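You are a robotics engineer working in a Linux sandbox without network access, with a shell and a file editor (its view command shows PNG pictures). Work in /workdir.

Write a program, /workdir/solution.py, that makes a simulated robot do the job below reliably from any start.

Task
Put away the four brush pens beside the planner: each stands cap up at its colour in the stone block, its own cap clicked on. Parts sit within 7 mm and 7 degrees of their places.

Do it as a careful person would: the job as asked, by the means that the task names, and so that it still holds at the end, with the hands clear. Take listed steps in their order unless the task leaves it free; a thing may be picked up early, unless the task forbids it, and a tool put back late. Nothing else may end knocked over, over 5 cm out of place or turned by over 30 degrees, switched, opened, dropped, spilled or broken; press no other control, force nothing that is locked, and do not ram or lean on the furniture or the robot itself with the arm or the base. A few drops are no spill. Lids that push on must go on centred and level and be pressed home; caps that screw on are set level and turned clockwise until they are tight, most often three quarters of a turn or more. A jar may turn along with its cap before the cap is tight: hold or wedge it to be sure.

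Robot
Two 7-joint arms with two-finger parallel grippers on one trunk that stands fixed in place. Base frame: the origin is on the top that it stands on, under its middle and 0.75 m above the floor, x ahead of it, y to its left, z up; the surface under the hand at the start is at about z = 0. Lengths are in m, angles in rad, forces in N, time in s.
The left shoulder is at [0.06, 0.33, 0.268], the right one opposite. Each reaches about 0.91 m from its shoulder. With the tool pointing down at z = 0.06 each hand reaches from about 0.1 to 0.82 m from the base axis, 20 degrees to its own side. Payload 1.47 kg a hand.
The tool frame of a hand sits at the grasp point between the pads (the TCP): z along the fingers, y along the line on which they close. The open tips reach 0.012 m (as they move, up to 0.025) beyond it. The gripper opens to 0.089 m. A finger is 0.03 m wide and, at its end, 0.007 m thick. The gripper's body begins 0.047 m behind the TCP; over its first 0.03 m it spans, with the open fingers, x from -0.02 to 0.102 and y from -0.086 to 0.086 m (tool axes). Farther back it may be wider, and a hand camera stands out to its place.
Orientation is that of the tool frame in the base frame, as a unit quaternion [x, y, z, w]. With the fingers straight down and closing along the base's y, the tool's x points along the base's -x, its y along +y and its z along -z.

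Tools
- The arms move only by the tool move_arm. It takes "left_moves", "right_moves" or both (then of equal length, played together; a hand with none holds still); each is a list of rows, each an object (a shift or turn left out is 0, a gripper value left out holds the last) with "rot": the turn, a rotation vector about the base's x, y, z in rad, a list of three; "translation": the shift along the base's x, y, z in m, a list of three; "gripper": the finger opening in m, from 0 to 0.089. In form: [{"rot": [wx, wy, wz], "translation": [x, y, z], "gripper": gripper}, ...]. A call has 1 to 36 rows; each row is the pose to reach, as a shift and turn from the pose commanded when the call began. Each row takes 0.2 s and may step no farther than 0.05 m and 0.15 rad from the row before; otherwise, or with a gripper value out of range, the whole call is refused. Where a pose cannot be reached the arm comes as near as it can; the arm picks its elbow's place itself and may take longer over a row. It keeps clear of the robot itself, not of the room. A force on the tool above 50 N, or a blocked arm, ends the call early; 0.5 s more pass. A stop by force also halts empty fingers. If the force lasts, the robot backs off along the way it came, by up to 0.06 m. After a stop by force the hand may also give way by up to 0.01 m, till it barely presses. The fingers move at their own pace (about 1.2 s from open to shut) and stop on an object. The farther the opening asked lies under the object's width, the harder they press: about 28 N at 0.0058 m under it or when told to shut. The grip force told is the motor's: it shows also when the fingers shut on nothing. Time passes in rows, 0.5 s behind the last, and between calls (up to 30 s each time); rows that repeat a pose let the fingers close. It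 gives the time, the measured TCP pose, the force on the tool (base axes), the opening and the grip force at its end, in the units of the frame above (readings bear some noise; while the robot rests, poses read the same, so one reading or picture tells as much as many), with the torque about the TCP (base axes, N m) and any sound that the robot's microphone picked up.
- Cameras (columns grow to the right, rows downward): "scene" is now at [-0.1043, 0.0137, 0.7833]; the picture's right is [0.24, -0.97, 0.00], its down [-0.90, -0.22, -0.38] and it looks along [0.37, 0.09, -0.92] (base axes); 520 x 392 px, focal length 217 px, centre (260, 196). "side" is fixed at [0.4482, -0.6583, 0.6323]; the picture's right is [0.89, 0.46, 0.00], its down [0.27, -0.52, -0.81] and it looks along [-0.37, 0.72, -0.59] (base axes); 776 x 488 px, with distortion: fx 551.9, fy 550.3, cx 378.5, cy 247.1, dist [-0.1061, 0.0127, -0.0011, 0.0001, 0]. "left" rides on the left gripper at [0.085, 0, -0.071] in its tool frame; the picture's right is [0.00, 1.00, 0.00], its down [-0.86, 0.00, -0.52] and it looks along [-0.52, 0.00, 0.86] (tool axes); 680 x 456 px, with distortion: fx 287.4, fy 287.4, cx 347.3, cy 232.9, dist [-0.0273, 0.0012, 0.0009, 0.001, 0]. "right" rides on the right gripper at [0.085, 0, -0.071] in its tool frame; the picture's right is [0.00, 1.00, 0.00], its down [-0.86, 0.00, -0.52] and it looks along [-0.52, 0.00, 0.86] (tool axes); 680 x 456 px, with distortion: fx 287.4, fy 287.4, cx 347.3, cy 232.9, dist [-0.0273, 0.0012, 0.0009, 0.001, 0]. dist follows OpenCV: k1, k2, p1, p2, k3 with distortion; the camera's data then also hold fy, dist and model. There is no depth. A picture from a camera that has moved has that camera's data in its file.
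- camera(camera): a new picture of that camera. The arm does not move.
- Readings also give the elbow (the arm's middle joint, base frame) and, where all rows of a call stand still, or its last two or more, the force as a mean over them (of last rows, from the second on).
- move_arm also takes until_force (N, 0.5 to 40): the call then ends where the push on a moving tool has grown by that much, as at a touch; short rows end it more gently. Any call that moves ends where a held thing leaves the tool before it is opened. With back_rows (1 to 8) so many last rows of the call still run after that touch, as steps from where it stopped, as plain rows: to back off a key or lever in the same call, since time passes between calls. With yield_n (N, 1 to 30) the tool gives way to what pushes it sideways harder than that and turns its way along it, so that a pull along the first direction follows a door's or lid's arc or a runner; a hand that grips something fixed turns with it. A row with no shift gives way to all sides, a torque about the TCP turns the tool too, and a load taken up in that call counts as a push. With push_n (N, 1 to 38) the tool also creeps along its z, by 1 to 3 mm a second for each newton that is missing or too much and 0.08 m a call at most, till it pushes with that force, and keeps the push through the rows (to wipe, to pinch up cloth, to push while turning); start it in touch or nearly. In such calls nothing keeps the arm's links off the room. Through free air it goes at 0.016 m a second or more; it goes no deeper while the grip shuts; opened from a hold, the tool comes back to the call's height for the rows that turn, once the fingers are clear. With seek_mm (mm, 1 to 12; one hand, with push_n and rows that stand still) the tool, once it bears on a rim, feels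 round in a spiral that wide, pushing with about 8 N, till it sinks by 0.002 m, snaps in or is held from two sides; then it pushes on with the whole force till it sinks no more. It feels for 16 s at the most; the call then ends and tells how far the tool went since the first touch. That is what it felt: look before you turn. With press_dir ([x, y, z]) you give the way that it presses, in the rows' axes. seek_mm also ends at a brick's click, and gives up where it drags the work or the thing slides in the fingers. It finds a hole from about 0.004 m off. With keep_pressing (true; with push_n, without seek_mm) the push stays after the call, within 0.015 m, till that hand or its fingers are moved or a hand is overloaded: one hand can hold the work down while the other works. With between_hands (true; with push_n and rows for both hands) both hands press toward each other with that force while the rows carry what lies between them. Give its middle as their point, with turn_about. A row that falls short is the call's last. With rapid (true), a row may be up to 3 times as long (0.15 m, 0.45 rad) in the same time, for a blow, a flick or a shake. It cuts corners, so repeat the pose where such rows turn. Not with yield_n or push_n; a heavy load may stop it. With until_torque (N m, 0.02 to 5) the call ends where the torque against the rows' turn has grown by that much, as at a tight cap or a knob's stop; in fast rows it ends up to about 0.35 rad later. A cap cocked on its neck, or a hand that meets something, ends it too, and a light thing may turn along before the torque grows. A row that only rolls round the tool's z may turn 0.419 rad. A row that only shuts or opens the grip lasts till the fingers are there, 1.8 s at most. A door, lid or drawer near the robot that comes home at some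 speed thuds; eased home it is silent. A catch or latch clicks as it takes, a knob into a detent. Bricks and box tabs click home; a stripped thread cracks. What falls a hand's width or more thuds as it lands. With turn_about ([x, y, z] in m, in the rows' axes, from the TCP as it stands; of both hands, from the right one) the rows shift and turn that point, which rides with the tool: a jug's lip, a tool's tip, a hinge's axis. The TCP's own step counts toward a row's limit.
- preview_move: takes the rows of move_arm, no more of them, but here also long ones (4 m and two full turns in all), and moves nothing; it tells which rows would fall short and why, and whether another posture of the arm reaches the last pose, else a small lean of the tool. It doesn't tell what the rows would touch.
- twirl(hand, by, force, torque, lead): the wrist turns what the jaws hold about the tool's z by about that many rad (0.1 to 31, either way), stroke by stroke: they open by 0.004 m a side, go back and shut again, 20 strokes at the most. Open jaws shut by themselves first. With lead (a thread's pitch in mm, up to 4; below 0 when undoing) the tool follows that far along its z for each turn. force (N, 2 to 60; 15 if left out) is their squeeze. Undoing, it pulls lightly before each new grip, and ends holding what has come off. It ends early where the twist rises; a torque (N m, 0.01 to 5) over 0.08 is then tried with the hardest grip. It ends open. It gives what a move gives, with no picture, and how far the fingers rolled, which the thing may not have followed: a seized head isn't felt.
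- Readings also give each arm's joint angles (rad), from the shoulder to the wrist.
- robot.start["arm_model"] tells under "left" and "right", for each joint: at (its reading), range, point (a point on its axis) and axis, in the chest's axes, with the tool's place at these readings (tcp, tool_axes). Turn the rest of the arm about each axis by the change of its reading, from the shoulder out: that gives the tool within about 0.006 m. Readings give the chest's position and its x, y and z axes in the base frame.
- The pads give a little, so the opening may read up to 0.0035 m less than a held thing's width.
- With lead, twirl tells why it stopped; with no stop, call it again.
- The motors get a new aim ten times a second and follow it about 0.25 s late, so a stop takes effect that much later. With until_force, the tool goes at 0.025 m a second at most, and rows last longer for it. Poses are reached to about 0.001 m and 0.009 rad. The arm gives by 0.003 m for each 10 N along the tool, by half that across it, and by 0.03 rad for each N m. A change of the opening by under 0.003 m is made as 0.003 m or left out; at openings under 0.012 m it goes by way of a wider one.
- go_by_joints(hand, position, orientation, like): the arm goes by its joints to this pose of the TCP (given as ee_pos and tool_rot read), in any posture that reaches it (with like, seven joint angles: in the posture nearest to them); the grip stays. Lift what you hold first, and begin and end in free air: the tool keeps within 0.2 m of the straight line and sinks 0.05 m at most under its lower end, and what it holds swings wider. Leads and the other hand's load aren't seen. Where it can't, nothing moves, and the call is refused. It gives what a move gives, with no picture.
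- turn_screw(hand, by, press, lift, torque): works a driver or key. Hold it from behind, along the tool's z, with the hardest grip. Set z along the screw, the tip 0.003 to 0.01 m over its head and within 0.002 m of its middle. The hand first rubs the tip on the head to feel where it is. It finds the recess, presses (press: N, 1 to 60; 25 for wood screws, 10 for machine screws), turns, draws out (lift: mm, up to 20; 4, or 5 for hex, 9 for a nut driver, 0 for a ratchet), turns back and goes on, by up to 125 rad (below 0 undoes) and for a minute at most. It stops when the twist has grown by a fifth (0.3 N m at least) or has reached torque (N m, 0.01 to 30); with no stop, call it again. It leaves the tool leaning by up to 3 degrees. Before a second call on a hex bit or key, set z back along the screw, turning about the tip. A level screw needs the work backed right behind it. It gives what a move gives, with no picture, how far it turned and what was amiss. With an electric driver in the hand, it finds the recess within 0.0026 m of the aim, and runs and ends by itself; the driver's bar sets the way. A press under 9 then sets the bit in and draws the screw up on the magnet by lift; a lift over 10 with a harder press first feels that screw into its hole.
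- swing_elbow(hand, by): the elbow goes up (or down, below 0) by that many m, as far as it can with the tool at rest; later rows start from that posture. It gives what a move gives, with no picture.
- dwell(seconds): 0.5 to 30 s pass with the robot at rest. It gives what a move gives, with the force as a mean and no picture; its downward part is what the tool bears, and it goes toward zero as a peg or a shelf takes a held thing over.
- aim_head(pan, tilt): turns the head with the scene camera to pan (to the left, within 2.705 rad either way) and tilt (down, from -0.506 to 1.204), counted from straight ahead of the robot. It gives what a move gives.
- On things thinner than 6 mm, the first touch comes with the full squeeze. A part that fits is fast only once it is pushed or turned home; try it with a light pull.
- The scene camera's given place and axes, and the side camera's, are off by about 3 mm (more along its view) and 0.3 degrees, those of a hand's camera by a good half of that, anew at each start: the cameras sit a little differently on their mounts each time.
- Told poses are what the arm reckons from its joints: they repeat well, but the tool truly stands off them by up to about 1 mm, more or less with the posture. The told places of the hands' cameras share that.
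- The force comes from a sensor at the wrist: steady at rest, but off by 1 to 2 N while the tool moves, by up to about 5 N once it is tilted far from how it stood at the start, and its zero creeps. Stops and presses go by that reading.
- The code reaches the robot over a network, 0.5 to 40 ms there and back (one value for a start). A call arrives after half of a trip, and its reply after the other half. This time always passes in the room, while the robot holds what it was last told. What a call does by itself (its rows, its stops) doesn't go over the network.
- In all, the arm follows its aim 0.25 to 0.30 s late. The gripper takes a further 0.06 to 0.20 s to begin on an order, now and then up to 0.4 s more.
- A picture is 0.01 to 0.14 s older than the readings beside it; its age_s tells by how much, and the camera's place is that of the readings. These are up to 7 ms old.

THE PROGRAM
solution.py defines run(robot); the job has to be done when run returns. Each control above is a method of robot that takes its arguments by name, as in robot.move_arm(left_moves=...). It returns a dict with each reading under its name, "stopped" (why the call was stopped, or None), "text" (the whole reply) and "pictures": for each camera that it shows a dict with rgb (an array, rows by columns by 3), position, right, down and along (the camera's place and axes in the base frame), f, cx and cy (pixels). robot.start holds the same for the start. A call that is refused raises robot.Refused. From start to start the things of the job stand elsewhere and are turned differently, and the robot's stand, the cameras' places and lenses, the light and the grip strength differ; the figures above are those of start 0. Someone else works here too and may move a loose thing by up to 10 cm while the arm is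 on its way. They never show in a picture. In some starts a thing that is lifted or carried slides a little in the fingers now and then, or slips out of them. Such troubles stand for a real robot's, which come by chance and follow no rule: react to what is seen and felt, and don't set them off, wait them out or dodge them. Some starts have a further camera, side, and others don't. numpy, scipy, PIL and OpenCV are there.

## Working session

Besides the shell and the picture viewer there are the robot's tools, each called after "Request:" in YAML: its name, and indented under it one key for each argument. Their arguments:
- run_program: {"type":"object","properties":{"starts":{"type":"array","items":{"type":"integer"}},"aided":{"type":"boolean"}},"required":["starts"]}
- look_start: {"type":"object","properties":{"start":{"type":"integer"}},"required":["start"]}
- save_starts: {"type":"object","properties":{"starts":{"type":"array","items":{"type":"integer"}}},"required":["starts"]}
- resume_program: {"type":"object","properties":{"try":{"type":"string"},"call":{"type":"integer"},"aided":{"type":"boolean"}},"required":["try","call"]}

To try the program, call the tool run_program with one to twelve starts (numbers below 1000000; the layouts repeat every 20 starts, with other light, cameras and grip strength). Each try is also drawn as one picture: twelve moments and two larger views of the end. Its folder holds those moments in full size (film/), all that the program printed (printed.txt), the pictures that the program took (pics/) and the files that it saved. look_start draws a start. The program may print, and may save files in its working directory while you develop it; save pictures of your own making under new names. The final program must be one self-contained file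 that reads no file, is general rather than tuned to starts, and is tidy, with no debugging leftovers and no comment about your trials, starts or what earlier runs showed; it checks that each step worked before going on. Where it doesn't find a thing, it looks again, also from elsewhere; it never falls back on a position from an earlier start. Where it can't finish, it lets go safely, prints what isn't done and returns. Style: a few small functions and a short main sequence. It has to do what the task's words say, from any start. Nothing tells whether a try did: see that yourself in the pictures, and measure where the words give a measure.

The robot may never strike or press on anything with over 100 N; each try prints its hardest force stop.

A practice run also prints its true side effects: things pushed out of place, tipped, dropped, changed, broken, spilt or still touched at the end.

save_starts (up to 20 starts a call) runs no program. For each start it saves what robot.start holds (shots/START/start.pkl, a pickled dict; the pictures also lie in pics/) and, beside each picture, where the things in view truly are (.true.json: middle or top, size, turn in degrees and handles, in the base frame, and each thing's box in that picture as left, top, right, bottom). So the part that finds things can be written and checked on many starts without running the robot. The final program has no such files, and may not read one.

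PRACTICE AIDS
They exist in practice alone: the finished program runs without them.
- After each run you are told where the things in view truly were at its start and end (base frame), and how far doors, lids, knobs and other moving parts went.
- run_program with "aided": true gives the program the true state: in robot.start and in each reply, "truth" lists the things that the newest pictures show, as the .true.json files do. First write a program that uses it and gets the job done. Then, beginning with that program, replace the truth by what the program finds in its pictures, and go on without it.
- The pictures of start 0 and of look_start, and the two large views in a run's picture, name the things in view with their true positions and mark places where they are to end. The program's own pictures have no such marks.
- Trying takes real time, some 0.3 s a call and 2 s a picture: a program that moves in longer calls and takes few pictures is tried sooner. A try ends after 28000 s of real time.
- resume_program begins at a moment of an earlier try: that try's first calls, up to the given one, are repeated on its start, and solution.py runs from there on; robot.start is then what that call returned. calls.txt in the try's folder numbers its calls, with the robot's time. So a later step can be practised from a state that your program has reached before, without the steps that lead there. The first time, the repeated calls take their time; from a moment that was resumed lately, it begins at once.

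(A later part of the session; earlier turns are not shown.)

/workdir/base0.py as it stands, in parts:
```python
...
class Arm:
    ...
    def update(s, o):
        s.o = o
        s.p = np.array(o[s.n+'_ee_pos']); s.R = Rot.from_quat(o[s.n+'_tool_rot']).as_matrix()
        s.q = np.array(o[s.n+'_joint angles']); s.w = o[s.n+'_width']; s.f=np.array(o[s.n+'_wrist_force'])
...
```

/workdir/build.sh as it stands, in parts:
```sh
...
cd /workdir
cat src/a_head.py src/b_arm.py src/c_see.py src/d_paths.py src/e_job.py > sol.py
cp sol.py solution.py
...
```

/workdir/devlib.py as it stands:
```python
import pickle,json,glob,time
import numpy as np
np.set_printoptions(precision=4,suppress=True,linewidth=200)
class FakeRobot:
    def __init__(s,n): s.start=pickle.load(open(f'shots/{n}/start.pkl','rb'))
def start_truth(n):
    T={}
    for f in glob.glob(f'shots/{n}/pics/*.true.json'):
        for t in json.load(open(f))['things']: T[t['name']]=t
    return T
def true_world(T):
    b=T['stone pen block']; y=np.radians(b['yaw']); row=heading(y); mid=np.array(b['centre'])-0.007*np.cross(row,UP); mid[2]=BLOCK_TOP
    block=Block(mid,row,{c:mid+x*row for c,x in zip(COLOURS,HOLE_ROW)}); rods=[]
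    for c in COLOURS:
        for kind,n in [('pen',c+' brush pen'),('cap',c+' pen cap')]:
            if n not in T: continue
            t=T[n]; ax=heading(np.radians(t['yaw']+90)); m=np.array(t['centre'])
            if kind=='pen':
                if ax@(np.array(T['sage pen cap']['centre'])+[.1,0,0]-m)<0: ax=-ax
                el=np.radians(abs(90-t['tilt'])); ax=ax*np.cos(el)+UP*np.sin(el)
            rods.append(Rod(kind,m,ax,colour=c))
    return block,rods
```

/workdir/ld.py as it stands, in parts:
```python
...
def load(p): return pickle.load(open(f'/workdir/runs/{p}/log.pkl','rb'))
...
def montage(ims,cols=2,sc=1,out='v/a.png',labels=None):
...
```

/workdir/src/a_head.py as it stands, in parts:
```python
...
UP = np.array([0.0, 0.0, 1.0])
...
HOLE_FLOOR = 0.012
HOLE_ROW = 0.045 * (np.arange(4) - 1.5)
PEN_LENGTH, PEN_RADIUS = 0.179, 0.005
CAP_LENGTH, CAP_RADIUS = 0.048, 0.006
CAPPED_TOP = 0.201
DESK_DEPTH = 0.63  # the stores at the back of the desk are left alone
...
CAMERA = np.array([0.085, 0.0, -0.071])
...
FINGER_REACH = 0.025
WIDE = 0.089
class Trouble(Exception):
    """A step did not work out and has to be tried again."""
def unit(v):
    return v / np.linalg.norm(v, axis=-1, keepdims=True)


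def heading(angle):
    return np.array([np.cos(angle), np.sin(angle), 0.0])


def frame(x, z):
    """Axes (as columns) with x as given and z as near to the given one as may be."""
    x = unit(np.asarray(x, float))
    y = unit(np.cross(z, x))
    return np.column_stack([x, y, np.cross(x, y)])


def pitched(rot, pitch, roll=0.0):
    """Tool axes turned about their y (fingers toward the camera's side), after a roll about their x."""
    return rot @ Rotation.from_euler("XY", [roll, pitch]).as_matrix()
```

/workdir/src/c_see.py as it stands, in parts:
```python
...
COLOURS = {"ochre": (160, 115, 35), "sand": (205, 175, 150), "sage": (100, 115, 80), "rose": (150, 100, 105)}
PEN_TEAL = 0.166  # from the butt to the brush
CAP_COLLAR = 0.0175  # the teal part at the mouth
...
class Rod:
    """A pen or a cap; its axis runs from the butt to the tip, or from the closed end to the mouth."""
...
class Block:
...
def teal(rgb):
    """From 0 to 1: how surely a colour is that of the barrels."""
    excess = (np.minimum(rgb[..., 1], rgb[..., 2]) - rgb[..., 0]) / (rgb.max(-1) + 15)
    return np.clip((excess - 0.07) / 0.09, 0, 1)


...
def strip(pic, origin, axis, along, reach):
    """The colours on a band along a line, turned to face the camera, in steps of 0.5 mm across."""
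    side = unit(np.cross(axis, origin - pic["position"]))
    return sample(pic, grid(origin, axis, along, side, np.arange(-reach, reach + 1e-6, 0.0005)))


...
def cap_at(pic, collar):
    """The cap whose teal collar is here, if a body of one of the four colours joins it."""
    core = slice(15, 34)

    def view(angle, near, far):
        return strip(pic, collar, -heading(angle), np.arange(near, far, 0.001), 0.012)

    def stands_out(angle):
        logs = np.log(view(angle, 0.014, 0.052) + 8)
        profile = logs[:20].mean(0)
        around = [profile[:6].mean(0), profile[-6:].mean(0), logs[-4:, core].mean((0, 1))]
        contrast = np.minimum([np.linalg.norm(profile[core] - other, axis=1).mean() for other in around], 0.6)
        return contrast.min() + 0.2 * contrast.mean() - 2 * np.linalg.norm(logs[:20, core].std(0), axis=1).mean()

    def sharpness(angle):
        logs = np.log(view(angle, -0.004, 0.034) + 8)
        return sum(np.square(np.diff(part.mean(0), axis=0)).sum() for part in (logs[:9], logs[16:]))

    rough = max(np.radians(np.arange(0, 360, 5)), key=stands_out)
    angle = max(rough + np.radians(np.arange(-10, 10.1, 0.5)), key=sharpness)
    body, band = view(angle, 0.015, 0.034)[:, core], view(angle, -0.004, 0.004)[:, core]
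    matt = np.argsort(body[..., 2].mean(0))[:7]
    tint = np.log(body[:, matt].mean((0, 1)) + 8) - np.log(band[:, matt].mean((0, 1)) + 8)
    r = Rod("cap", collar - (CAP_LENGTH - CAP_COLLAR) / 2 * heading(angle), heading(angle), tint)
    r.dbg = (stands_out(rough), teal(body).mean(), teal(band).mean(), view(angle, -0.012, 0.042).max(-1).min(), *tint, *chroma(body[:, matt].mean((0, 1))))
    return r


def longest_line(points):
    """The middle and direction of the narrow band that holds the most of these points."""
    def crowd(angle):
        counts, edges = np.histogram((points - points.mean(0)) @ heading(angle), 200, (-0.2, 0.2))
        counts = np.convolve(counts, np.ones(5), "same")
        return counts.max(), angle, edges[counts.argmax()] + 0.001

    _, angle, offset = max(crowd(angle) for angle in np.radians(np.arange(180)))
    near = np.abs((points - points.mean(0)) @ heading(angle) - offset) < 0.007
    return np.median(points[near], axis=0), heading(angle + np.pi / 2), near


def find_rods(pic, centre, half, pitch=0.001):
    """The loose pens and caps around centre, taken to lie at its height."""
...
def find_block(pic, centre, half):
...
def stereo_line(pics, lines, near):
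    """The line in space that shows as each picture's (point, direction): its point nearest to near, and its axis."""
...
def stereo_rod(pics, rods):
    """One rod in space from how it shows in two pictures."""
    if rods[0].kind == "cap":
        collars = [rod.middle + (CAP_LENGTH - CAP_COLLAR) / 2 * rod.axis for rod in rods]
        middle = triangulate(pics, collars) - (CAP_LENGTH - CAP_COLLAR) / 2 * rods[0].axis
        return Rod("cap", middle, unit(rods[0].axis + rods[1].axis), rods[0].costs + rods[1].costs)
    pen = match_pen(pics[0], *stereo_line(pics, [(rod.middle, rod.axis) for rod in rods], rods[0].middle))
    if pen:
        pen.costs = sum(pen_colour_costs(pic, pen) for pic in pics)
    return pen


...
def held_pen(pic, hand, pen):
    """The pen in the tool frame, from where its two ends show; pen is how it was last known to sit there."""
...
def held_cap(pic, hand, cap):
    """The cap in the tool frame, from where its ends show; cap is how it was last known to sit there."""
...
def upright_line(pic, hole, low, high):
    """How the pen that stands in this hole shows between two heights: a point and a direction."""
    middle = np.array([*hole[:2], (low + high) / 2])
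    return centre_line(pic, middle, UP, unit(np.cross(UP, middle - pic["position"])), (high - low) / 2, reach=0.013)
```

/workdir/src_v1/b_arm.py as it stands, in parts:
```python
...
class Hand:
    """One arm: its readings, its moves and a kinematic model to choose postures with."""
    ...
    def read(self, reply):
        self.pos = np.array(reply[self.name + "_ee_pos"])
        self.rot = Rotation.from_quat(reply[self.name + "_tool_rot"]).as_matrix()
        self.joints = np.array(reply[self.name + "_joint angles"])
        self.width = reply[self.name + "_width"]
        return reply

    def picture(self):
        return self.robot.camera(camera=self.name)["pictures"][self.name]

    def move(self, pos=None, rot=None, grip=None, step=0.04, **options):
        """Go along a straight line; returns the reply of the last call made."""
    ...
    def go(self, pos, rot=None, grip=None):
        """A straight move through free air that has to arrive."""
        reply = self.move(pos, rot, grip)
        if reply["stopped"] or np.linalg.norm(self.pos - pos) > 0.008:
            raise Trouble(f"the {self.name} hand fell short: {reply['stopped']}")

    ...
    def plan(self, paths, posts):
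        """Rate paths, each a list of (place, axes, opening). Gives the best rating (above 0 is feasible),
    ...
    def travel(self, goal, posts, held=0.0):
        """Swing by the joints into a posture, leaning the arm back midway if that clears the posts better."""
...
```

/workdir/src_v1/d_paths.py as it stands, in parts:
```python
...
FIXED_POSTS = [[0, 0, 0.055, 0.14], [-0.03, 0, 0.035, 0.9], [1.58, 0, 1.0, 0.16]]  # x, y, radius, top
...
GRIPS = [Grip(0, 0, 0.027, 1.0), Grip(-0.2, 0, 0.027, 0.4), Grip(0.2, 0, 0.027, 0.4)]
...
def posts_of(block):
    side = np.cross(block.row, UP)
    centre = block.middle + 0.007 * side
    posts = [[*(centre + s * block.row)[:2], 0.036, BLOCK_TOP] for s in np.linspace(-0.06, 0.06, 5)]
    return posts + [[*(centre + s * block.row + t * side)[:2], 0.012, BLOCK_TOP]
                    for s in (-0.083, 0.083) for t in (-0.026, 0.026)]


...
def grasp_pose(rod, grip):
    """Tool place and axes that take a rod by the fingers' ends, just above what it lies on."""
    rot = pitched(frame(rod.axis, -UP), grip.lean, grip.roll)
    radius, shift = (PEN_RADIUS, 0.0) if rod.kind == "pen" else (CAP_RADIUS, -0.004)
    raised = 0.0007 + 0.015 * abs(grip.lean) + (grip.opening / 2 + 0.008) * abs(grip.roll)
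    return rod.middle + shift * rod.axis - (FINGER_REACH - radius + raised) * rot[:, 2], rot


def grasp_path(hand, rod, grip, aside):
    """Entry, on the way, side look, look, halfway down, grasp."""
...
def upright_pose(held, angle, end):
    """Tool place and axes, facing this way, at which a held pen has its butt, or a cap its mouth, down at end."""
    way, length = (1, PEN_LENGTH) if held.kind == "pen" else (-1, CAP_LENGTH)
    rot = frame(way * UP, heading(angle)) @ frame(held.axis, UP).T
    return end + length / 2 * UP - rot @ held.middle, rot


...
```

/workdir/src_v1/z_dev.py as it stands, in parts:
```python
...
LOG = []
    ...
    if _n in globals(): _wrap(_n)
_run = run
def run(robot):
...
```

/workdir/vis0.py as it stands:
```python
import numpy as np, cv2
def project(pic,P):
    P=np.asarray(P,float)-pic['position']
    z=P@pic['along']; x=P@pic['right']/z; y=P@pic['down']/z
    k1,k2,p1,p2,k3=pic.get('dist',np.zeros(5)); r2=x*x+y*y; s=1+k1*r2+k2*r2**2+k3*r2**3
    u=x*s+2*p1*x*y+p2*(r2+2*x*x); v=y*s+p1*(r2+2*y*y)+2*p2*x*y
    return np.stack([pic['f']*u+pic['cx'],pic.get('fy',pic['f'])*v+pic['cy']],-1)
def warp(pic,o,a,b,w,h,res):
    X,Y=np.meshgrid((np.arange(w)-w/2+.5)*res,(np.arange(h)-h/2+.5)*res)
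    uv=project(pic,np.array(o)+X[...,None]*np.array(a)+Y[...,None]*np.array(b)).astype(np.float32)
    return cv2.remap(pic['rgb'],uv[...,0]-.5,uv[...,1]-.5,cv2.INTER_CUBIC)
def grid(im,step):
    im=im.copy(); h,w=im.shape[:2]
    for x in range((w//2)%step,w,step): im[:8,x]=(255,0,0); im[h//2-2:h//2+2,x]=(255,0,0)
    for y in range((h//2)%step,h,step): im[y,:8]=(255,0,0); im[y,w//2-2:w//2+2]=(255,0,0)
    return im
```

```bash
cd /workdir; python3 - <<'E'
s=open('src/c_see.py').read()
def swap(s,start,end,new):
    i=s.index(start); j=s.index(end,i); return s[:i]+new+s[j:]
s=swap(s,'    r = Rod("cap", collar','def longest_line','''    costs = np.linalg.norm(tint - CAP_TINTS, axis=1)
    in_view = view(angle, -0.012, 0.042).any(-1).all()
    if not in_view or stands_out(rough) < 0.15 or costs.min() > 0.4 or teal(body).mean() > 0.1 or teal(band).mean() < 0.5:
        return None
    return Rod("cap", collar - (CAP_LENGTH - CAP_COLLAR) / 2 * heading(angle), heading(angle), costs)


''')
s=s.replace('''PEN_TEAL =''','''CAP_TINTS = np.array([[0.92, 0.3, -0.75], [1.13, 0.69, 0.46], [0.41, 0.2, -0.14], [0.78, 0.1, -0.02]])  # log(body / collar)
PEN_TEAL =''',1)
s=s.replace('rods[0].costs + rods[1].costs)','(rods[0].costs + rods[1].costs) / 2)')
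open('src/c_see.py','w').write(s)
s=open('src/b_arm.py').read()
s=s.replace('''    def picture(self):''','''    def holds(self):
        return 0.007 < self.width < 0.016

    def picture(self):''')
open('src/b_arm.py','w').write(s)
E
cat > src/e_job.py <<'E'
# ---------------------------------------------------------------- the job

WORK_MIDDLE = np.array([0.3, 0.0, 0.0055])
LOOKOUTS = [(0.42, 0.18), (0.42, -0.18), (0.3, 0.03), (0.5, -0.03), (0.3, 0.3), (0.3, -0.3), (0.5, 0.33), (0.5, -0.33)]
ATTEMPTS = 14


def nearest(rods, like, within):
    """The rod of the same kind that lies nearest to a given one, if it is near enough."""
    rods = [rod for rod in rods if rod.kind == like.kind and np.linalg.norm(rod.middle - like.middle) < within]
    return min(rods, key=lambda rod: np.linalg.norm(rod.middle - like.middle), default=None)


def in_tool(hand, rod):
    return Rod(rod.kind, (rod.middle - hand.pos) @ hand.rot, rod.axis @ hand.rot)


def name_colours(rods, colours):
    """Give each of the colours to the rod that it fits, all of them at once."""
    columns = [list(COLOURS).index(colour) for colour in colours]
    costs = np.array([rod.costs[columns] + 0.2 / rod.sightings for rod in rods]).reshape(len(rods), len(columns))
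    for i, k in zip(*linear_sum_assignment(costs)):
        rods[i].colour = colours[k]


class Job:
    def __init__(self, robot):
        self.hands = [Hand(robot, "left"), Hand(robot, "right")]
        self.hand, self.route, self.block, self.loose = self.hands[0], None, None, []
        self.to_do = {"pen": list(COLOURS), "cap": list(COLOURS)}
        self.tries = dict.fromkeys(COLOURS, 0)

    # ---- getting about

    def posts(self, but=None):
        """All that an arm has to keep clear of, as upright cylinders."""
        posts = FIXED_POSTS + [[*hand.base[:2], 0.06, 0.3] for hand in self.hands]
        if self.block:
            posts += posts_of(self.block)
            posts += [[*hole[:2], 0.007, CAPPED_TOP] for colour, hole in self.block.holes.items()
                      if colour not in self.to_do["pen"] + [but]]
        return np.array(posts)

    def send(self, hand, pos, rot):
        rating, _, joints = hand.plan([[(pos, rot, hand.width)]], self.posts())
        if rating <= 0:
            raise Trouble(f"the {hand.name} hand cannot reach {pos.round(2)}")
        hand.travel(joints, self.posts())

    def park(self, hand):
        spot = hand.base + 0.36 * heading(np.sign(hand.base[1]) * 1.1) + 0.34 * UP
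        if np.linalg.norm(hand.pos - spot) > 0.02:
            self.send(hand, spot, frame(-heading(0), -UP))

    def call_on(self, hand):
        """Give one hand the desk to itself."""
        self.park(self.hands[hand is self.hands[0]])
        self.hand = hand

    # ---- finding

    def overlook(self, spot):
        """Look down on the desk from above a spot, and note the block and the loose things."""
        self.call_on(self.hands[int(spot[1] < 0)])
        rot = pitched(frame(-heading(0), -UP), 0.5)
        self.send(self.hand, np.array([*spot, 0.44]) - rot @ CAMERA, rot)
        pic = self.hand.picture()
        self.block = find_block(pic, spot, 0.28) or self.block
        for rod in find_rods(pic, WORK_MIDDLE, 0.6):
            known = nearest(self.loose, rod, 0.028)
            if known is None:
                self.loose.append(rod)
            else:
                known.sightings += 1
                known.costs = known.costs + (rod.costs - known.costs) / known.sightings

    def survey(self):
        """Look from one place after another till all that is left to do has been seen twice; then tell the colours."""
        self.loose = []
        for spot in LOOKOUTS:
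            self.overlook(spot)
            sure = [rod.kind for rod in self.loose if rod.sightings > 1]
            if self.block and all(sure.count(kind) >= len(colours) for kind, colours in self.to_do.items()):
                break
        if self.block is None:
            raise Trouble("the block is not to be seen")
        self.loose.sort(key=lambda rod: -rod.sightings)
        pens = [rod for rod in self.loose if rod.kind == "pen"][:len(self.to_do["pen"])]
        for pen in pens:
            self.inspect(pen)
            self.hand.go(*self.route[0])
        name_colours(pens, self.to_do["pen"])
        name_colours([rod for rod in self.loose if rod.kind == "cap"], self.to_do["cap"])

    def find(self, kind, colour):
        for rod in self.loose:
            if (rod.kind, rod.colour) == (kind, colour):
                return rod
        raise Trouble(f"the {colour} {kind} is not to be seen")

    def choose_grasp(self, rod):
        options = []
        for grip, hand in itertools.product(GRIPS, self.hands):
            if options and max(option[0] for option in options) >= 0.7 * grip.merit:
                break
            routes = [grasp_path(hand, rod, grip, aside) for aside in (-0.04, 0.04)]
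            rating, index, joints = hand.plan(routes, self.posts())
            options.append((rating * grip.merit, hand, grip, routes[index], joints))
        rating, *choice = max(options, key=lambda option: option[0])
        if rating <= 0:
            raise Trouble(f"no hand can take the {rod.kind} at {rod.middle.round(2)}")
        return choice

    def inspect(self, rod):
        """Bring a hand over a rod and measure it from two places; gives the grip that will take it."""
        for _ in range(3):
            hand, grip, self.route, joints = self.choose_grasp(rod)
            self.call_on(hand)
            hand.travel(joints, self.posts())
            pics = []
            for pose in self.route[2:4]:
                hand.go(*pose)
                pics.insert(0, hand.picture())
            views = [nearest(find_rods(pic, rod.middle, 0.16, 0.0007), rod, 0.035) for pic in pics]
            found = None not in views and stereo_rod(pics, views)
            if not found or not -0.005 < found.middle[2] < 0.07:
                break
            settled = np.linalg.norm(found.middle - rod.middle) < 0.02 and found.axis @ rod.axis > 0.98
            rod.middle, rod.axis, rod.costs = found.middle, found.axis, found.costs
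            if settled:
                return grip
            hand.go(*self.route[0])
        raise Trouble(f"the {rod.kind} is not where it was")

    # ---- handling

    def pick(self, rod):
        """Take a rod up; gives how it sits in the hand."""
        grip, hand = self.inspect(rod), self.hand
        radius = RADIUS[rod.kind]
        flat = abs(rod.axis[2]) < 0.05
        if flat:
            rod.axis = unit(rod.axis * [1, 1, 0])
        pos, rot = grasp_pose(rod, grip)
        hand.go(pos + 0.05 * UP, rot, grip.opening)
        hand.go(pos + 0.02 * UP, rot)
        if hand.move(pos - 0.006 * UP, rot, step=0.0015, until_force=2.5)["stopped"]:
            if hand.pos[2] > pos[2] + 0.005:
                raise Trouble(f"something lies in the way of the fingers at the {rod.kind}")
            if flat:
                rod.middle[2] += hand.pos[2] - pos[2] + 0.0007
            hand.move(hand.pos + 0.0005 * UP)
        hand.move(grip=0.0)
        held = in_tool(hand, rod)
        self.route[-1] = hand.pos, hand.rot, grip.opening
        hand.go(pos + 0.085 * UP)
        hand.go(self.route[0][0])
        if not hand.holds():
            raise Trouble(f"the {rod.kind} is not in the fingers")
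        return held

    def approach(self, held, colour, make_path):
        """Carry a rod to the block, find the block anew and turn the rod upright in front of its hole."""
        hand, angles = self.hand, np.radians(np.arange(90, 300, 10))
        paths = [make_path(self.block, self.block.holes[colour], held, angle) for angle in angles]
        rating, index, joints = hand.plan(paths, self.posts(but=colour))
        if rating <= 0:
            raise Trouble(f"the {hand.name} hand cannot reach the {colour} hole")
        hand.travel(joints, self.posts(), held=0.09 if held.kind == "pen" else 0.03)
        block = find_block(hand.picture(), self.block.middle, 0.12)
        if block is None or np.linalg.norm(block.holes[colour] - self.block.holes[colour]) > 0.02:
            raise Trouble("the block is not where it was")
        self.block = block
        path = make_path(block, block.holes[colour], held, angles[index])
        hand.go(*path[2][:2])
        return path, angles[index]

    def stand(self, colour):
        held = self.pick(self.find("pen", colour))
        path, angle = self.approach(held, colour, pen_path)
        hand, hole = self.hand, self.block.holes[colour]
        for height in (0.012, 0.006):
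            held = hand.holds() and held_pen(hand.picture(), hand, held)
            if not held:
                raise Trouble("the pen is not to be seen in the fingers")
            hand.go(*upright_pose(held, angle, hole + height * UP))
        rim = hand.pos[2] - 0.006
        for _ in range(3):
            if not hand.move(hand.pos + (rim - 0.03 - hand.pos[2]) * UP, step=0.002, until_force=3)["stopped"]:
                break
        if hand.pos[2] > rim - 0.005:
            raise Trouble("the pen does not enter its hole")
        hand.move(grip=0.02)
        hand.go(hand.pos - 0.025 * heading(angle))
        hand.go(hand.pos + 0.06 * UP - 0.02 * heading(angle))
        if upright_line(hand.picture(), hole, 0.12, 0.165) is None:
            raise Trouble("the pen does not stand in its hole")
        self.to_do["pen"].remove(colour)
        hand.go(*path[0][:2])

    def cap(self, colour):
        held = self.pick(self.find("cap", colour))
        path, angle = self.approach(held, colour, cap_path)
        hand, hole = self.hand, self.block.holes[colour]
        pics = [hand.picture()]
        hand.go(*path[3][:2])
        pics.append(hand.picture())
        lines = [upright_line(pic, hole, 0.115, 0.165) for pic in pics]
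        if None in lines:
            raise Trouble("the pen is not to be seen in its hole")
        point, _ = stereo_line(pics, lines, np.array([*hole[:2], 0.14]))
        tip = hole + (point - hole) * (HOLE_FLOOR + PEN_LENGTH - 0.034) / (point[2] - 0.034)
        tip[2] = HOLE_FLOOR + PEN_LENGTH
        held = hand.holds() and held_cap(pics[1], hand, held)
        if not held:
            raise Trouble("the cap is not to be seen in the fingers")
        above, rot = upright_pose(held, angle, tip + 0.008 * UP)
        hand.go(above - 0.03 * heading(angle), rot)
        hand.go(above, rot)
        hand.picture()
        hand.move(above - 0.05 * UP, step=0.004, until_force=4)
        if hand.pos[2] > above[2] - 0.03:
            raise Trouble("the cap does not slide onto the pen")
        if not any("snap" in hand.move(hand.pos - 0.014 * UP, step=0.0015, until_force=force)["text"] for force in (12, 18)):
            raise Trouble("the cap did not click")
        hand.move(grip=0.022)
        hand.go(hand.pos - 0.04 * heading(angle))
        self.to_do["cap"].remove(colour)
        hand.picture()
        hand.go(*path[0][:2])

    def recover(self):
        """Draw the hand out from among the things, and lay what it holds back where that came from."""
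        hand = self.hand
        if hand.holds():
            hand.move(hand.pos + 0.05 * UP)
        hand.move(hand.pos - 0.045 * hand.rot[:, 2])
        hand.move(hand.pos + max(0.3 - hand.pos[2], 0) * UP)
        if hand.holds():
            pos, rot, opening = self.route[-1]
            hand.travel(hand.plan([self.route], self.posts())[2], self.posts(), held=0.09)
            hand.go(*self.route[3][:2])
            hand.move(pos, rot, step=0.004, until_force=2)
            hand.move(grip=opening)
            hand.go(*self.route[3][:2])
            hand.go(*self.route[0])
        hand.move(grip=WIDE)

    def crowding(self, colour):
        """How near the loose things of a colour lie to the other colours' holes."""
        return min((np.linalg.norm(rod.middle - hole) for rod in self.loose if rod.colour == colour
                    for other, hole in self.block.holes.items() if other != colour), default=1)

    def work(self):
        self.survey()
        for colour in sorted(self.to_do["cap"], key=lambda colour: (self.tries[colour] // 3, self.crowding(colour))):
            self.tries[colour] += 1
            if colour in self.to_do["pen"]:
                self.stand(colour)
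            self.cap(colour)


def run(robot):
    job = Job(robot)
    for attempt in range(ATTEMPTS):
        try:
            if attempt:
                job.recover()
            job.work()
            break
        except Trouble as trouble:
            print(f"Trying again: {trouble}.")
    for hand in job.hands:
        job.park(hand)
    for kind, colours in job.to_do.items():
        if colours:
            print(f"Not done: {kind} of {', '.join(colours)}.")
E
python3 - <<'E'
s=open('/workdir/src/a_head.py').read()
s=s.replace('''PEN_LENGTH, PEN_RADIUS = 0.179, 0.005
CAP_LENGTH, CAP_RADIUS = 0.048, 0.006
''','''PEN_LENGTH, CAP_LENGTH = 0.179, 0.048
RADIUS = {"pen": 0.005, "cap": 0.006}
''')
open('/workdir/src/a_head.py','w').write(s)
s=open('/workdir/src/d_paths.py').read()
s=s.replace('''    radius, shift = (PEN_RADIUS, 0.0) if rod.kind == "pen" else (CAP_RADIUS, -0.004)
''','''    shift = 0.0 if rod.kind == "pen" else -0.004
''').replace('(FINGER_REACH - radius + raised)','(FINGER_REACH - RADIUS[rod.kind] + raised)')
open('/workdir/src/d_paths.py','w').write(s)
s=open('/workdir/src/e_job.py').read()
s=s.replace("        radius = RADIUS[rod.kind]\n","")
open('/workdir/src/e_job.py','w').write(s)
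s=open('/workdir/src/z_dev.py').read()
s=s.replace("_run = run","""ATTEMPTS = 4
TRUE_COLOURS = True
_pcc = pen_colour_costs
def pen_colour_costs(pic, pen):
    r = _pcc(pic, pen); T = {}
    for e in LOG: T.update(e.get('truth') or {})
    if not TRUE_COLOURS or not T: return r
    return np.array([np.linalg.norm(np.array(T[c + ' brush pen']['centre']) - pen.middle) * 20 if c + ' brush pen' in T else 9 for c in COLOURS])
_print = print
def print(*a):
    LOG.append(dict(note=' '.join(map(str, a)))); _print(sum('n' in e for e in LOG), *a)
_run = run""")
open('/workdir/src/z_dev.py','w').write(s)
E
./build.sh dev
cat > show.py <<'E'
# usage: show.py run [from] [to]  - compact listing of a log
exec(open('ld.py').read())
L=load(sys.argv[1]); a=int(sys.argv[2]) if len(sys.argv)>2 else 0; b=int(sys.argv[3]) if len(sys.argv)>3 else 10**6; n=0
f=lambda v,k=4:np.round(v,k).tolist()
for e in L:
    n=e.get('n',n)
    if not a<=n<=b: continue
    if 'note' in e: print('NOTE',e['note'])
    elif 'fn' in e:
        r=e['result']
        if e['fn']=='find_rods': print('   rods',[(x['kind'],f(x['middle'][:2],3)) for x in r])
        elif isinstance(r,dict): print('  ',e['fn'],f(r['middle']),f(r.get('axis',r.get('row')),3))
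        elif e['fn']!='pen_colour_costs': print('  ',e['fn'],None if r is None else [f(x) for x in r])
    elif e['call']!='start':
        h=e['hand']; r=e.get('reply')
        if r is None: print('refused',e['refused'][:150]); continue
        if e['call']=='camera': print(n,'pic',h,'/'.join(e['stack'][-4:-1])); continue
        snd=[l for l in r['text'].split('\n') if 'heard' in l]
        print(n,e['call'][:4],h[0],'/'.join(e['stack'][1:])[-30:],f(r[h+'_ee_pos']),'w',r[h+'_width'],'F',f(r[h+'_wrist_force'],1),(r['stopped'] or '')[:90],*snd)
E
```

```text
927 solution.py
```

Request:
run_program:
  starts: [2,3]
  aided: true

```text
start 2: the program ran to its end; ended at 545 s after 248 calls; force stops 0; side effects: pen rose is still touched; picture: runs/009_start2/film.png
truly, at the start (base frame, m): stone pen block middle [0.184, -0.097, 0.028], turned 109.0 degrees; ochre brush pen middle [0.292, 0.277, 0.005], turned -90.0 degrees; sand brush pen middle [0.324, 0.31, 0.005], turned -114.0 degrees; sage brush pen middle [0.461, -0.072, 0.017], turned 19.0 degrees; rose brush pen middle [0.367, -0.167, 0.005], turned 154.0 degrees; ochre pen cap middle [0.219, 0.143, 0.006], turned -86.0 degrees; sand pen cap middle [0.251, -0.285, 0.006], turned -90.0 degrees; sage pen cap middle [0.348, 0.071, 0.017], turned 156.0 degrees; rose pen cap middle [0.206, 0.22, 0.006], turned -90.0 degrees; sepia fineliner cap middle [0.669, -0.187, 0.122], turned 0.0 degrees; black fineliner cap middle [0.669, -0.161, 0.122], turned 0.0 degrees; blush highlighter cap middle [0.669, -0.213, 0.122], turned 0.0 degrees; binder clip lever middle [0.506, -0.042, 0.015], turned to 31.4 degrees (shut 0.0, open 68.0); wire binder clip middle [0.511, -0.052, 0.002],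 turned -65.0 degrees; sepia fineliner middle [0.67, -0.187, 0.066], turned 0.0 degrees; black fineliner middle [0.67, -0.161, 0.066], turned 0.0 degrees
truly, at the end (base frame, m): stone pen block middle [0.184, -0.097, 0.028], turned 109.0 degrees; ochre brush pen middle [0.292, 0.276, 0.005], turned -90.0 degrees; sand brush pen middle [0.322, 0.309, 0.005], turned -114.0 degrees; sage brush pen middle [0.461, -0.072, 0.017], turned 19.0 degrees; rose brush pen middle [0.223, 0.651, 0.32], turned -90.0 degrees; ochre pen cap middle [0.219, 0.143, 0.006], turned -86.0 degrees; sand pen cap middle [0.251, -0.285, 0.006], turned -90.0 degrees; sage pen cap middle [0.348, 0.071, 0.017], turned 156.0 degrees; rose pen cap middle [0.206, 0.22, 0.006], turned -90.0 degrees; print key middle [0.316, -0.582, 0.039], slid to -0.0 (shut 0.0, open 0.002); label printer's power key middle [0.316, -0.534, 0.039], slid to -0.0 (shut 0.0, open 0.002); swatch card middle [0.26, 0.6, 0.0], its own corners [[0.216, 0.647, 0.0], [0.231, 0.543, 0.0], [0.304, 0.553, 0.0], [0.289, 0.657, 0.0]], 100% lying open; label printer middle [0.36, -0.56, 0.018], turned -90.0 degrees; misspelt label middle [0.245, -0.54, 0.0], turned -66.0 degrees; cassette flap middle [0.39, -0.56, 0.035], turned to -0.0 degrees (shut 0.0, open 110.0); ink pad lid middle [0.399, 0.6, 0.014], turned to -0.0 degrees (shut 0.0, open 175.0)
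truly, parts that move: binder clip lever turns from 0 (shut) to 68 (open) degrees: 31.4 at the start, 31.4 to 31.4 on the way, 31.4 at the end; print key slides from 0 (shut) to 2 (open) mm: -0 at the start, -0 to -0 on the way, -0 at the end; label printer's power key slides from 0 (shut) to 2 (open) mm: -0 at the start, -0 to -0 on the way, -0 at the end; binder clip lever turns from 0 (shut) to 67 (open) degrees: 32.8 at the start, 32.8 to 32.8 on the way, 32.8 at the end; planner cover turns from 0 (shut) to 180 (open) degrees: 177.9 at the start, 177.9 to 177.9 on the way, 177.9 at the end; cassette flap turns from 0 (shut) to 110 (open) degrees: -0 at the start, -0 to -0 on the way, -0 at the end; ink pad lid turns from 0 (shut) to 175 (open) degrees: -0 at the start, -0 to -0 on the way, -0 at the end
54 Trying again: the pen is not to be seen in the fingers.
117 Trying again: the pen is not to be seen in the fingers.
180 Trying again: the pen is not to be seen in the fingers.
242 Trying again: the pen is not to be seen in the fingers.
244 Not done: pen of ochre, sand, sage, rose.
244 Not done: cap of ochre, sand, sage, rose.

start 3: the program ran to its end; ended at 466 s after 237 calls; force stops 0; side effects: pen rose is still touched; picture: runs/009_start3/film.png
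truly, at the start (base frame, m): stone pen block middle [0.195, -0.137, 0.028], turned 116.0 degrees; ochre brush pen middle [0.287, 0.224, 0.005], turned -93.0 degrees; sand brush pen middle [0.266, 0.301, 0.005], turned -108.0 degrees; sage brush pen middle [0.448, -0.121, 0.017], turned 9.0 degrees; rose brush pen middle [0.349, -0.228, 0.005], turned 149.0 degrees; ochre pen cap middle [0.206, 0.095, 0.006], turned -90.0 degrees; sand pen cap middle [0.257, -0.299, 0.006], turned -84.0 degrees; sage pen cap middle [0.362, 0.039, 0.017], turned 146.0 degrees; rose pen cap middle [0.222, 0.171, 0.006], turned -95.0 degrees; planner spine middle [0.442, 0.034, 0.008], turned to 89.0 degrees (shut -2.0, open 93.0); right calendar page middle [0.46, -0.034, 0.013], its own corners [[0.343, 0.007, 0.009], [0.381, -0.125, 0.014], [0.575, -0.073, 0.014], [0.542, 0.06, 0.009]], 100% lying open; left calendar page middle [0.424, 0.101, 0.012], its own corners [[0.309, 0.141, 0.014], [0.343, 0.007, 0.009], [0.542, 0.061, 0.009], [0.504, 0.193, 0.014]], 100% lying open; planner middle [0.463, -0.038, 0.007], turned -75.0 degrees; planner cover middle [0.424, 0.104, 0.007], turned to 177.9 degrees (shut 0.0, open 180.0); binder clip lever middle [0.498, -0.099, 0.015], turned to 31.4 degrees (shut 0.0, open 68.0); elastic strap middle [0.467, -0.081, 0.001], its own corners [[0.371, -0.111, 0.004], [0.369, -0.104, 0.004], [0.574, -0.057, 0.001], [0.572, -0.049, 0.001]], 100% lying open
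truly, at the end (base frame, m): stone pen block middle [0.195, -0.137, 0.028], turned 116.0 degrees; ochre brush pen middle [0.287, 0.224, 0.005], turned -93.0 degrees; sand brush pen middle [0.271, 0.298, 0.005], turned -109.0 degrees; sage brush pen middle [0.448, -0.121, 0.017], turned 9.0 degrees; rose brush pen middle [0.222, -0.651, 0.319], turned -90.0 degrees; ochre pen cap middle [0.206, 0.095, 0.006], turned -90.0 degrees; sand pen cap middle [0.257, -0.299, 0.006], turned -84.0 degrees; sage pen cap middle [0.362, 0.039, 0.017], turned 146.0 degrees; rose pen cap middle [0.222, 0.171, 0.006], turned -95.0 degrees; print key middle [0.316, -0.632, 0.039], slid to -0.0 (shut 0.0, open 0.002); label printer's power key middle [0.316, -0.584, 0.039], slid to -0.0 (shut 0.0, open 0.002); misspelt label middle [0.245, -0.59, 0.0], turned -66.0 degrees; label printer middle [0.36, -0.61, 0.018], turned -90.0 degrees; cassette flap middle [0.39, -0.61, 0.035], turned to -0.0 degrees (shut 0.0, open 110.0); swatch card middle [0.26, 0.55, 0.0], its own corners [[0.216, 0.597, 0.0], [0.231, 0.493, 0.0], [0.304, 0.503, 0.0], [0.289, 0.607, 0.0]], 100% lying open; label tape cassette middle [0.39, -0.61, 0.019], turned -90.0 degrees
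truly, parts that move: planner spine turns from -2 (shut) to 93 (open) degrees: 89 at the start, 89 to 89 on the way, 89 at the end; planner cover turns from 0 (shut) to 180 (open) degrees: 177.9 at the start, 177.9 to 177.9 on the way, 177.9 at the end; binder clip lever turns from 0 (shut) to 68 (open) degrees: 31.4 at the start, 31.4 to 31.4 on the way, 31.4 at the end; print key slides from 0 (shut) to 2 (open) mm: -0 at the start, -0 to -0 on the way, -0 at the end; label printer's power key slides from 0 (shut) to 2 (open) mm: -0 at the start, -0 to -0 on the way, -0 at the end; binder clip lever turns from 0 (shut) to 67 (open) degrees: 32.5 at the start, 32.5 to 32.5 on the way, 32.5 at the end; cassette flap turns from 0 (shut) to 110 (open) degrees: -0 at the start, -0 to -0 on the way, -0 at the end; ink pad lid turns from 0 (shut) to 175 (open) degrees: -0 at the start, -0 to -0 on the way, -0 at the end
52 Trying again: the pen is not to be seen in the fingers.
111 Trying again: the pen is not to be seen in the fingers.
170 Trying again: the pen is not to be seen in the fingers.
229 Trying again: the pen is not to be seen in the fingers.
232 Not done: pen of ochre, sand, sage, rose.
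232 Not done: cap of ochre, sand, sage, rose.
```

```bash
cd /workdir; python3 show.py 009_start2 0 64 | cut -c1-190 | grep -v "go/move\|pic " | tail -42; cat > t.py <<'E'
exec(open('ld.py').read())
ims=[]
for r in ['009_start2','009_start3']:
    L=load(r)
    for e in L:
        if e.get('fn')=='held_pen': ims.append(e['args'][0]); break
montage(ims,2)
E
python3 t.py
```

```text
   stereo_line [[0.2912, 0.2766, 0.006], [0.9999, 0.0097, -0.0087]]
   stereo_rod [0.2922, 0.2766, 0.006] [1.0, 0.01, -0.009]
17 go_b r call_on/park/send/travel/swing [0.2222, -0.6512, 0.34] w 0.0889 F [0.2, 0.0, 0.2] 
18 go_b l survey/inspect/travel/swing [0.3656, -0.1701, 0.2799] w 0.0889 F [0.1, 0.0, -0.1] 
   rods [('cap', [0.25, -0.288]), ('pen', [0.368, -0.167])]
   rods [('cap', [0.25, -0.288]), ('pen', [0.369, -0.167])]
   stereo_line [[0.3682, -0.1669, 0.0071], [0.4375, 0.8992, 0.0113]]
   stereo_rod [0.3684, -0.1665, 0.0071] [0.437, 0.899, 0.011]
24 go_b l call_on/park/send/travel/swing [0.2227, 0.6506, 0.3395] w 0.0889 F [0.5, -0.7, 0.1] 
25 go_b r survey/inspect/travel/swing [0.2867, 0.2252, 0.2789] w 0.0889 F [0.0, -0.4, -0.1] 
   rods [('pen', [0.292, 0.276]), ('cap', [0.205, 0.219]), ('pen', [0.324, 0.31])]
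   rods [('pen', [0.292, 0.276]), ('pen', [0.324, 0.31])]
   stereo_line [[0.3243, 0.3098, 0.0058], [0.9143, -0.4051, -0.0021]]
   stereo_rod [0.3248, 0.3096, 0.0058] [0.914, -0.405, -0.002]
31 go_b r call_on/park/send/travel/swing [0.223, -0.6509, 0.3394] w 0.0889 F [0.1, -0.1, 0.2] 
32 go_b l survey/inspect/travel/swing [0.4607, -0.0765, 0.2796] w 0.0889 F [0.4, -0.3, 0.6] 
   rods [('pen', [0.365, -0.168]), ('pen', [0.461, -0.071])]
   rods [('pen', [0.464, -0.07])]
   stereo_line [[0.4611, -0.0727, 0.0189], [-0.2427, 0.9605, 0.1363]]
   stereo_rod [0.4605, -0.0703, 0.0192] [-0.243, 0.96, 0.136]
38 go_b l call_on/park/send/travel/swing [0.2227, 0.6509, 0.3405] w 0.0889 F [-0.1, 0.0, 0.2] 
39 go_b r tand/pick/inspect/travel/swing [0.2892, 0.2244, 0.28] w 0.0889 F [0.1, 0.0, -0.1] 
   rods [('pen', [0.292, 0.276]), ('cap', [0.206, 0.219]), ('pen', [0.324, 0.31])]
   rods [('pen', [0.292, 0.276]), ('pen', [0.324, 0.31])]
   stereo_line [[0.3244, 0.31, 0.0061], [0.9151, -0.4032, -0.0086]]
   stereo_rod [0.3249, 0.3098, 0.0061] [0.915, -0.403, -0.009]
46 move r stand/pick/move [0.3251, 0.3104, 0.0251] w 0.0273 F [-0.1, -0.3, 0.8] stopped in row 19 (right hand): the force on the tool changed by as much as was asked; the
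47 move r stand/pick/move [0.3251, 0.3101, 0.0252] w 0.0273 F [-0.2, 1.1, 1.8] 
48 move r stand/pick/move [0.325, 0.3094, 0.0252] w 0.0099 F [-0.1, 0.0, 2.8] 
   in_tool [-0.0002, -0.0003, 0.0201] [1.0, 0.006, -0.001]
51 go_b r stand/approach/travel/swing [0.2989, -0.0555, 0.2529] w 0.0099 F [0.0, 0.1, -0.1] 
   find_block [0.1778, -0.1039, 0.056] [-0.325, 0.946, 0.0]
   held_pen None
NOTE Trying again: the pen is not to be seen in the fingers.
55 move r move [0.2415, -0.1042, 0.2656] w 0.0099 F [0.1, 0.1, 0.1] 
56 move r move [0.2841, -0.0889, 0.2651] w 0.0099 F [-0.1, 0.0, 0.3] 
57 move r move [0.2841, -0.0888, 0.3006] w 0.0099 F [0.2, 0.0, -0.2] 
refused it found no way there; nothing moved
58 go_b r travel/swing/swing [0.2841, 0.0499, 0.2142] w 0.0099 F [-0.1, -0.2, 0.0] 
59 go_b r travel/swing/swing [0.2901, 0.2246, 0.2798] w 0.0099 F [0.1, 0.1, 0.1] 
61 move r move [0.3252, 0.3091, 0.0253] w 0.0099 F [0.1, 0.1, 0.8] stopped in row 22 (right hand): the force on the tool changed by as much as was asked; the
62 move r move [0.3252, 0.3091, 0.0252] w 0.0268 F [0.1, -0.1, 0.0] 
```

View /workdir/v/a.png

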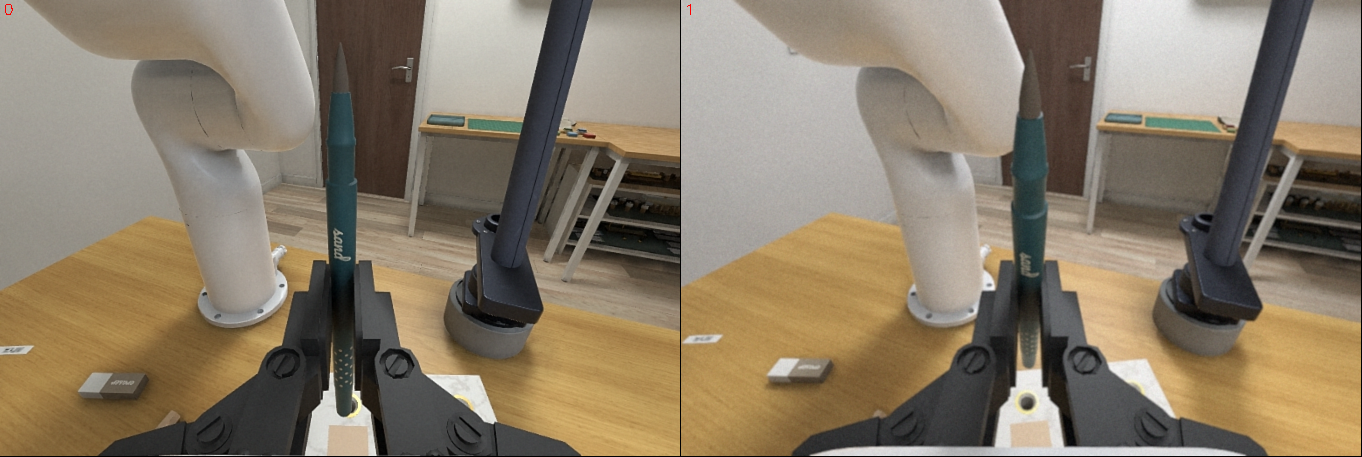

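```bash
cd /workdir; cat > t.py <<'E'
exec(open('ld.py').read())
ims=[]
for r in ['009_start2','009_start3']:
    L=load(r); T={}
    for e in L:
        if e.get('truth'): T=e['truth']
        if e.get('fn')=='held_pen':
            pic,h,p=e['args']; t=T.get('sand brush pen') 
            print(r,p['middle'],p['axis'],t and ((np.array(t['centre'])-h['pos'])@h['rot'],t['tilt'],t['yaw']), np.degrees(np.arccos((h['rot']@p['axis'])[2])))
            s=strip(pic,h['pos']+h['rot']@p['middle'],h['rot']@p['axis'],np.arange(-.13,.11,.0005),.012)
            ims.append(np.vstack([s.transpose(1,0,2)*1.5,np.repeat(teal(s).T[...,None]*255,3,2)]))
print(t)
montage(ims,2,1.4)
E
python3 t.py
```

```text
009_start2 [-0.0002 -0.0003  0.0201] [ 1.      0.0062 -0.0008] (array([-0.0012, -0.0001,  0.0197]), 0, 110.0) 0.38520454790557906
009_start2 [0.0002 0.0002 0.0201] [ 1.     -0.0006 -0.0024] (array([-0.002 , -0.0002,  0.0207]), 0, 110.0) 0.20327896034844398
009_start2 [0.0001 0.0003 0.02  ] [ 1.     -0.0011  0.    ] (array([-0.0012, -0.0002,  0.0202]), 0, 110.0) 0.06238771059778483
009_start2 [ 0.0002 -0.0002  0.02  ] [ 1.     -0.0013  0.0025] (array([-0.2083,  0.3089, -0.1674]), 90, -114.0) 0.24360796773500898
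009_start3 [0.0001 0.0003 0.0201] [1.     0.0017 0.    ] (array([0.0023, 0.    , 0.0167]), 18, 111.0) 0.09959441497697472
009_start3 [-0.     -0.0008  0.02  ] [1.     0.0024 0.0006] (array([0.0014, 0.0001, 0.0166]), 21, 101.0) 0.45023767060001746
009_start3 [-0.0003 -0.0005  0.0201] [ 1.     -0.002   0.0017] (array([ 0.0021, -0.0002,  0.0173]), 17, 101.0) 0.3852316806391876
009_start3 [0.0002 0.0004 0.0202] [ 1.     -0.0024  0.0035] (array([-0.208 ,  0.2695, -0.2256]), 90, -109.0) 0.168398451149866
{'name': 'sand brush pen', 'centre': [0.271, 0.298, 0.005], 'size': [0.01, 0.01, 0.179], 'yaw': -109.0, 'tilt': 90, 'foot_top_z': [0.0, 0.01]}
```

View /workdir/v/a.png

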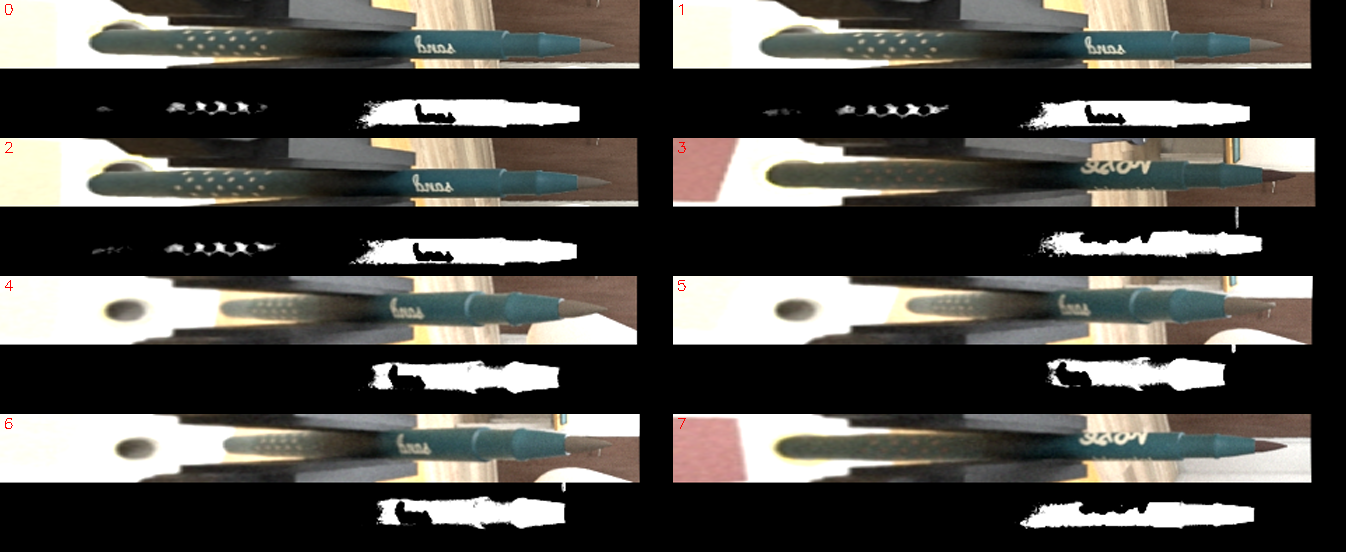

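```bash
cd /workdir; python3 show.py 009_start3 42 60 | cut -c1-170; cat > t.py <<'E'
exec(open('ld.py').read())
L=load('009_start3'); ims=[]
for e in L:
    if e.get('call')=='camera' and 38<e['n']<54:
        ims.append(e['reply']['pictures'][e['hand']]); print(e['n'],e['truth'].get('sand brush pen'))
    if e.get('n') in (46,47,48,49,50): print(e['n'],e['truth'] and e['truth'].get('sand brush pen'), e['reply'].get('right_moment'), e['reply'].get('right_joint angles'))
montage(ims[-3:-1],2)
E
python3 t.py
```

```text
42 move r stand/pick/go/move [0.2633, 0.3028, 0.0739] w 0.0273 F [0.0, -0.1, 0.0] 
43 move r stand/pick/go/move [0.2627, 0.303, 0.0447] w 0.0273 F [0.1, -0.1, 0.1] 
44 move r stand/pick/move [0.2632, 0.303, 0.0259] w 0.0273 F [-0.1, -0.2, 0.8] stopped in row 15 (right hand): the force on the tool changed by as much as was asked; the
45 move r stand/pick/move [0.2632, 0.303, 0.0259] w 0.0273 F [0.0, -0.2, 0.5] 
46 move r stand/pick/move [0.2631, 0.3031, 0.026] w 0.0099 F [-0.1, 0.1, 0.5] 
   in_tool [0.0001, 0.0003, 0.0201] [1.0, 0.002, 0.0]
47 move r stand/pick/go/move [0.2625, 0.3027, 0.1096] w 0.0099 F [0.1, 0.0, 0.0] 
48 move r stand/pick/go/move [0.2469, 0.2386, 0.2782] w 0.0099 F [2.1, -1.6, -1.9] 
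49 go_b r stand/approach/travel/swing [0.3097, -0.0963, 0.2525] w 0.0099 F [0.1, 1.5, -0.8] 
50 pic right work/stand/approach
   find_block [0.1886, -0.1393, 0.056] [-0.434, 0.901, 0.0]
51 move r stand/approach/go/move [0.2547, -0.1393, 0.2157] w 0.0099 F [-0.3, 2.1, -0.4] 
52 pic right work/stand
   held_pen None
NOTE Trying again: the pen is not to be seen in the fingers.
53 move r move [0.2546, -0.1396, 0.2656] w 0.0099 F [-0.7, 2.2, -0.9] 
54 move r move [0.2973, -0.1245, 0.2654] w 0.0099 F [-0.7, 2.3, -0.3] 
55 move r move [0.2973, -0.1248, 0.3] w 0.0099 F [-0.3, 1.9, -0.8] 
refused it found no way there; nothing moved
56 go_b r travel/swing/swing [0.2803, 0.0432, 0.2076] w 0.0099 F [-0.6, 1.0, -0.2] 
57 go_b r travel/swing/swing [0.2474, 0.239, 0.2784] w 0.0099 F [2.2, -5.3, -1.7] 
58 move r go/move [0.2623, 0.3036, 0.1134] w 0.0099 F [-0.1, -0.6, -0.1] 
59 move r move [0.2625, 0.3029, 0.0497] w 0.0099 F [-0.1, 0.1, 0.4] stopped in row 18 (right hand): the force on the tool changed by as much as was asked; the
60 move r move [0.2625, 0.3028, 0.0496] w 0.0273 F [0.1, 0.1, -0.1] 
39 {'name': 'sand brush pen', 'centre': [0.266, 0.301, 0.005], 'size': [0.01, 0.01, 0.179], 'yaw': -108.0, 'tilt': 90, 'foot_top_z': [0.0, 0.01]}
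41 {'name': 'sand brush pen', 'centre': [0.266, 0.301, 0.005], 'size': [0.01, 0.01, 0.179], 'yaw': -108.0, 'tilt': 90, 'foot_top_z': [0.0, 0.01]}
46 {'name': 'sand brush pen', 'centre': [0.266, 0.302, 0.005], 'size': [0.01, 0.01, 0.179], 'yaw': -108.0, 'tilt': 90, 'foot_top_z': [0.0, 0.01]} [0.01, -0.02, 0.01] [1.227, 0.913, 0.051, 1.271, -0.049, 0.96, 1.593]
47 {'name': 'sand brush pen', 'centre': [0.266, 0.301, 0.089], 'size': [0.01, 0.01, 0.179], 'yaw': -108.0, 'tilt': 90, 'foot_top_z': [0.084, 0.094]} [0.01, 0.01, 0.0] [1.225, 0.796, 0.056, 1.225, -0.044, 1.121, 1.59]
48 {'name': 'sand brush pen', 'centre': [0.25, 0.238, 0.261], 'size': [0.01, 0.01, 0.179], 'yaw': -108.0, 'tilt': 71, 'foot_top_z': [0.227, 0.294]} [-0.04, -0.22, 0.05] [1.208, 0.44, 0.066, 1.312, -0.037, 1.393, 1.587]
49 {'name': 'sand brush pen', 'centre': [0.297, -0.101, 0.242], 'size': [0.01, 0.01, 0.179], 'yaw': 111.0, 'tilt': 26, 'foot_top_z': [0.159, 0.324]} [-0.18, 0.06, 0.14] [-0.229, 0.302, 0.942, 1.799, 0.065, 1.894, -2.71]
50 {'name': 'sand brush pen', 'centre': [0.297, -0.101, 0.242], 'size': [0.01, 0.01, 0.179], 'yaw': 111.0, 'tilt': 26, 'foot_top_z': [0.159, 0.324]}
50 {'name': 'sand brush pen', 'centre': [0.297, -0.101, 0.242], 'size': [0.01, 0.01, 0.179], 'yaw': 111.0, 'tilt': 26, 'foot_top_z': [0.159, 0.324]} None None
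52 {'name': 'sand brush pen', 'centre': [0.239, -0.145, 0.218], 'size': [0.01, 0.01, 0.179], 'yaw': 111.0, 'tilt': 18, 'foot_top_z': [0.131, 0.304]}
```

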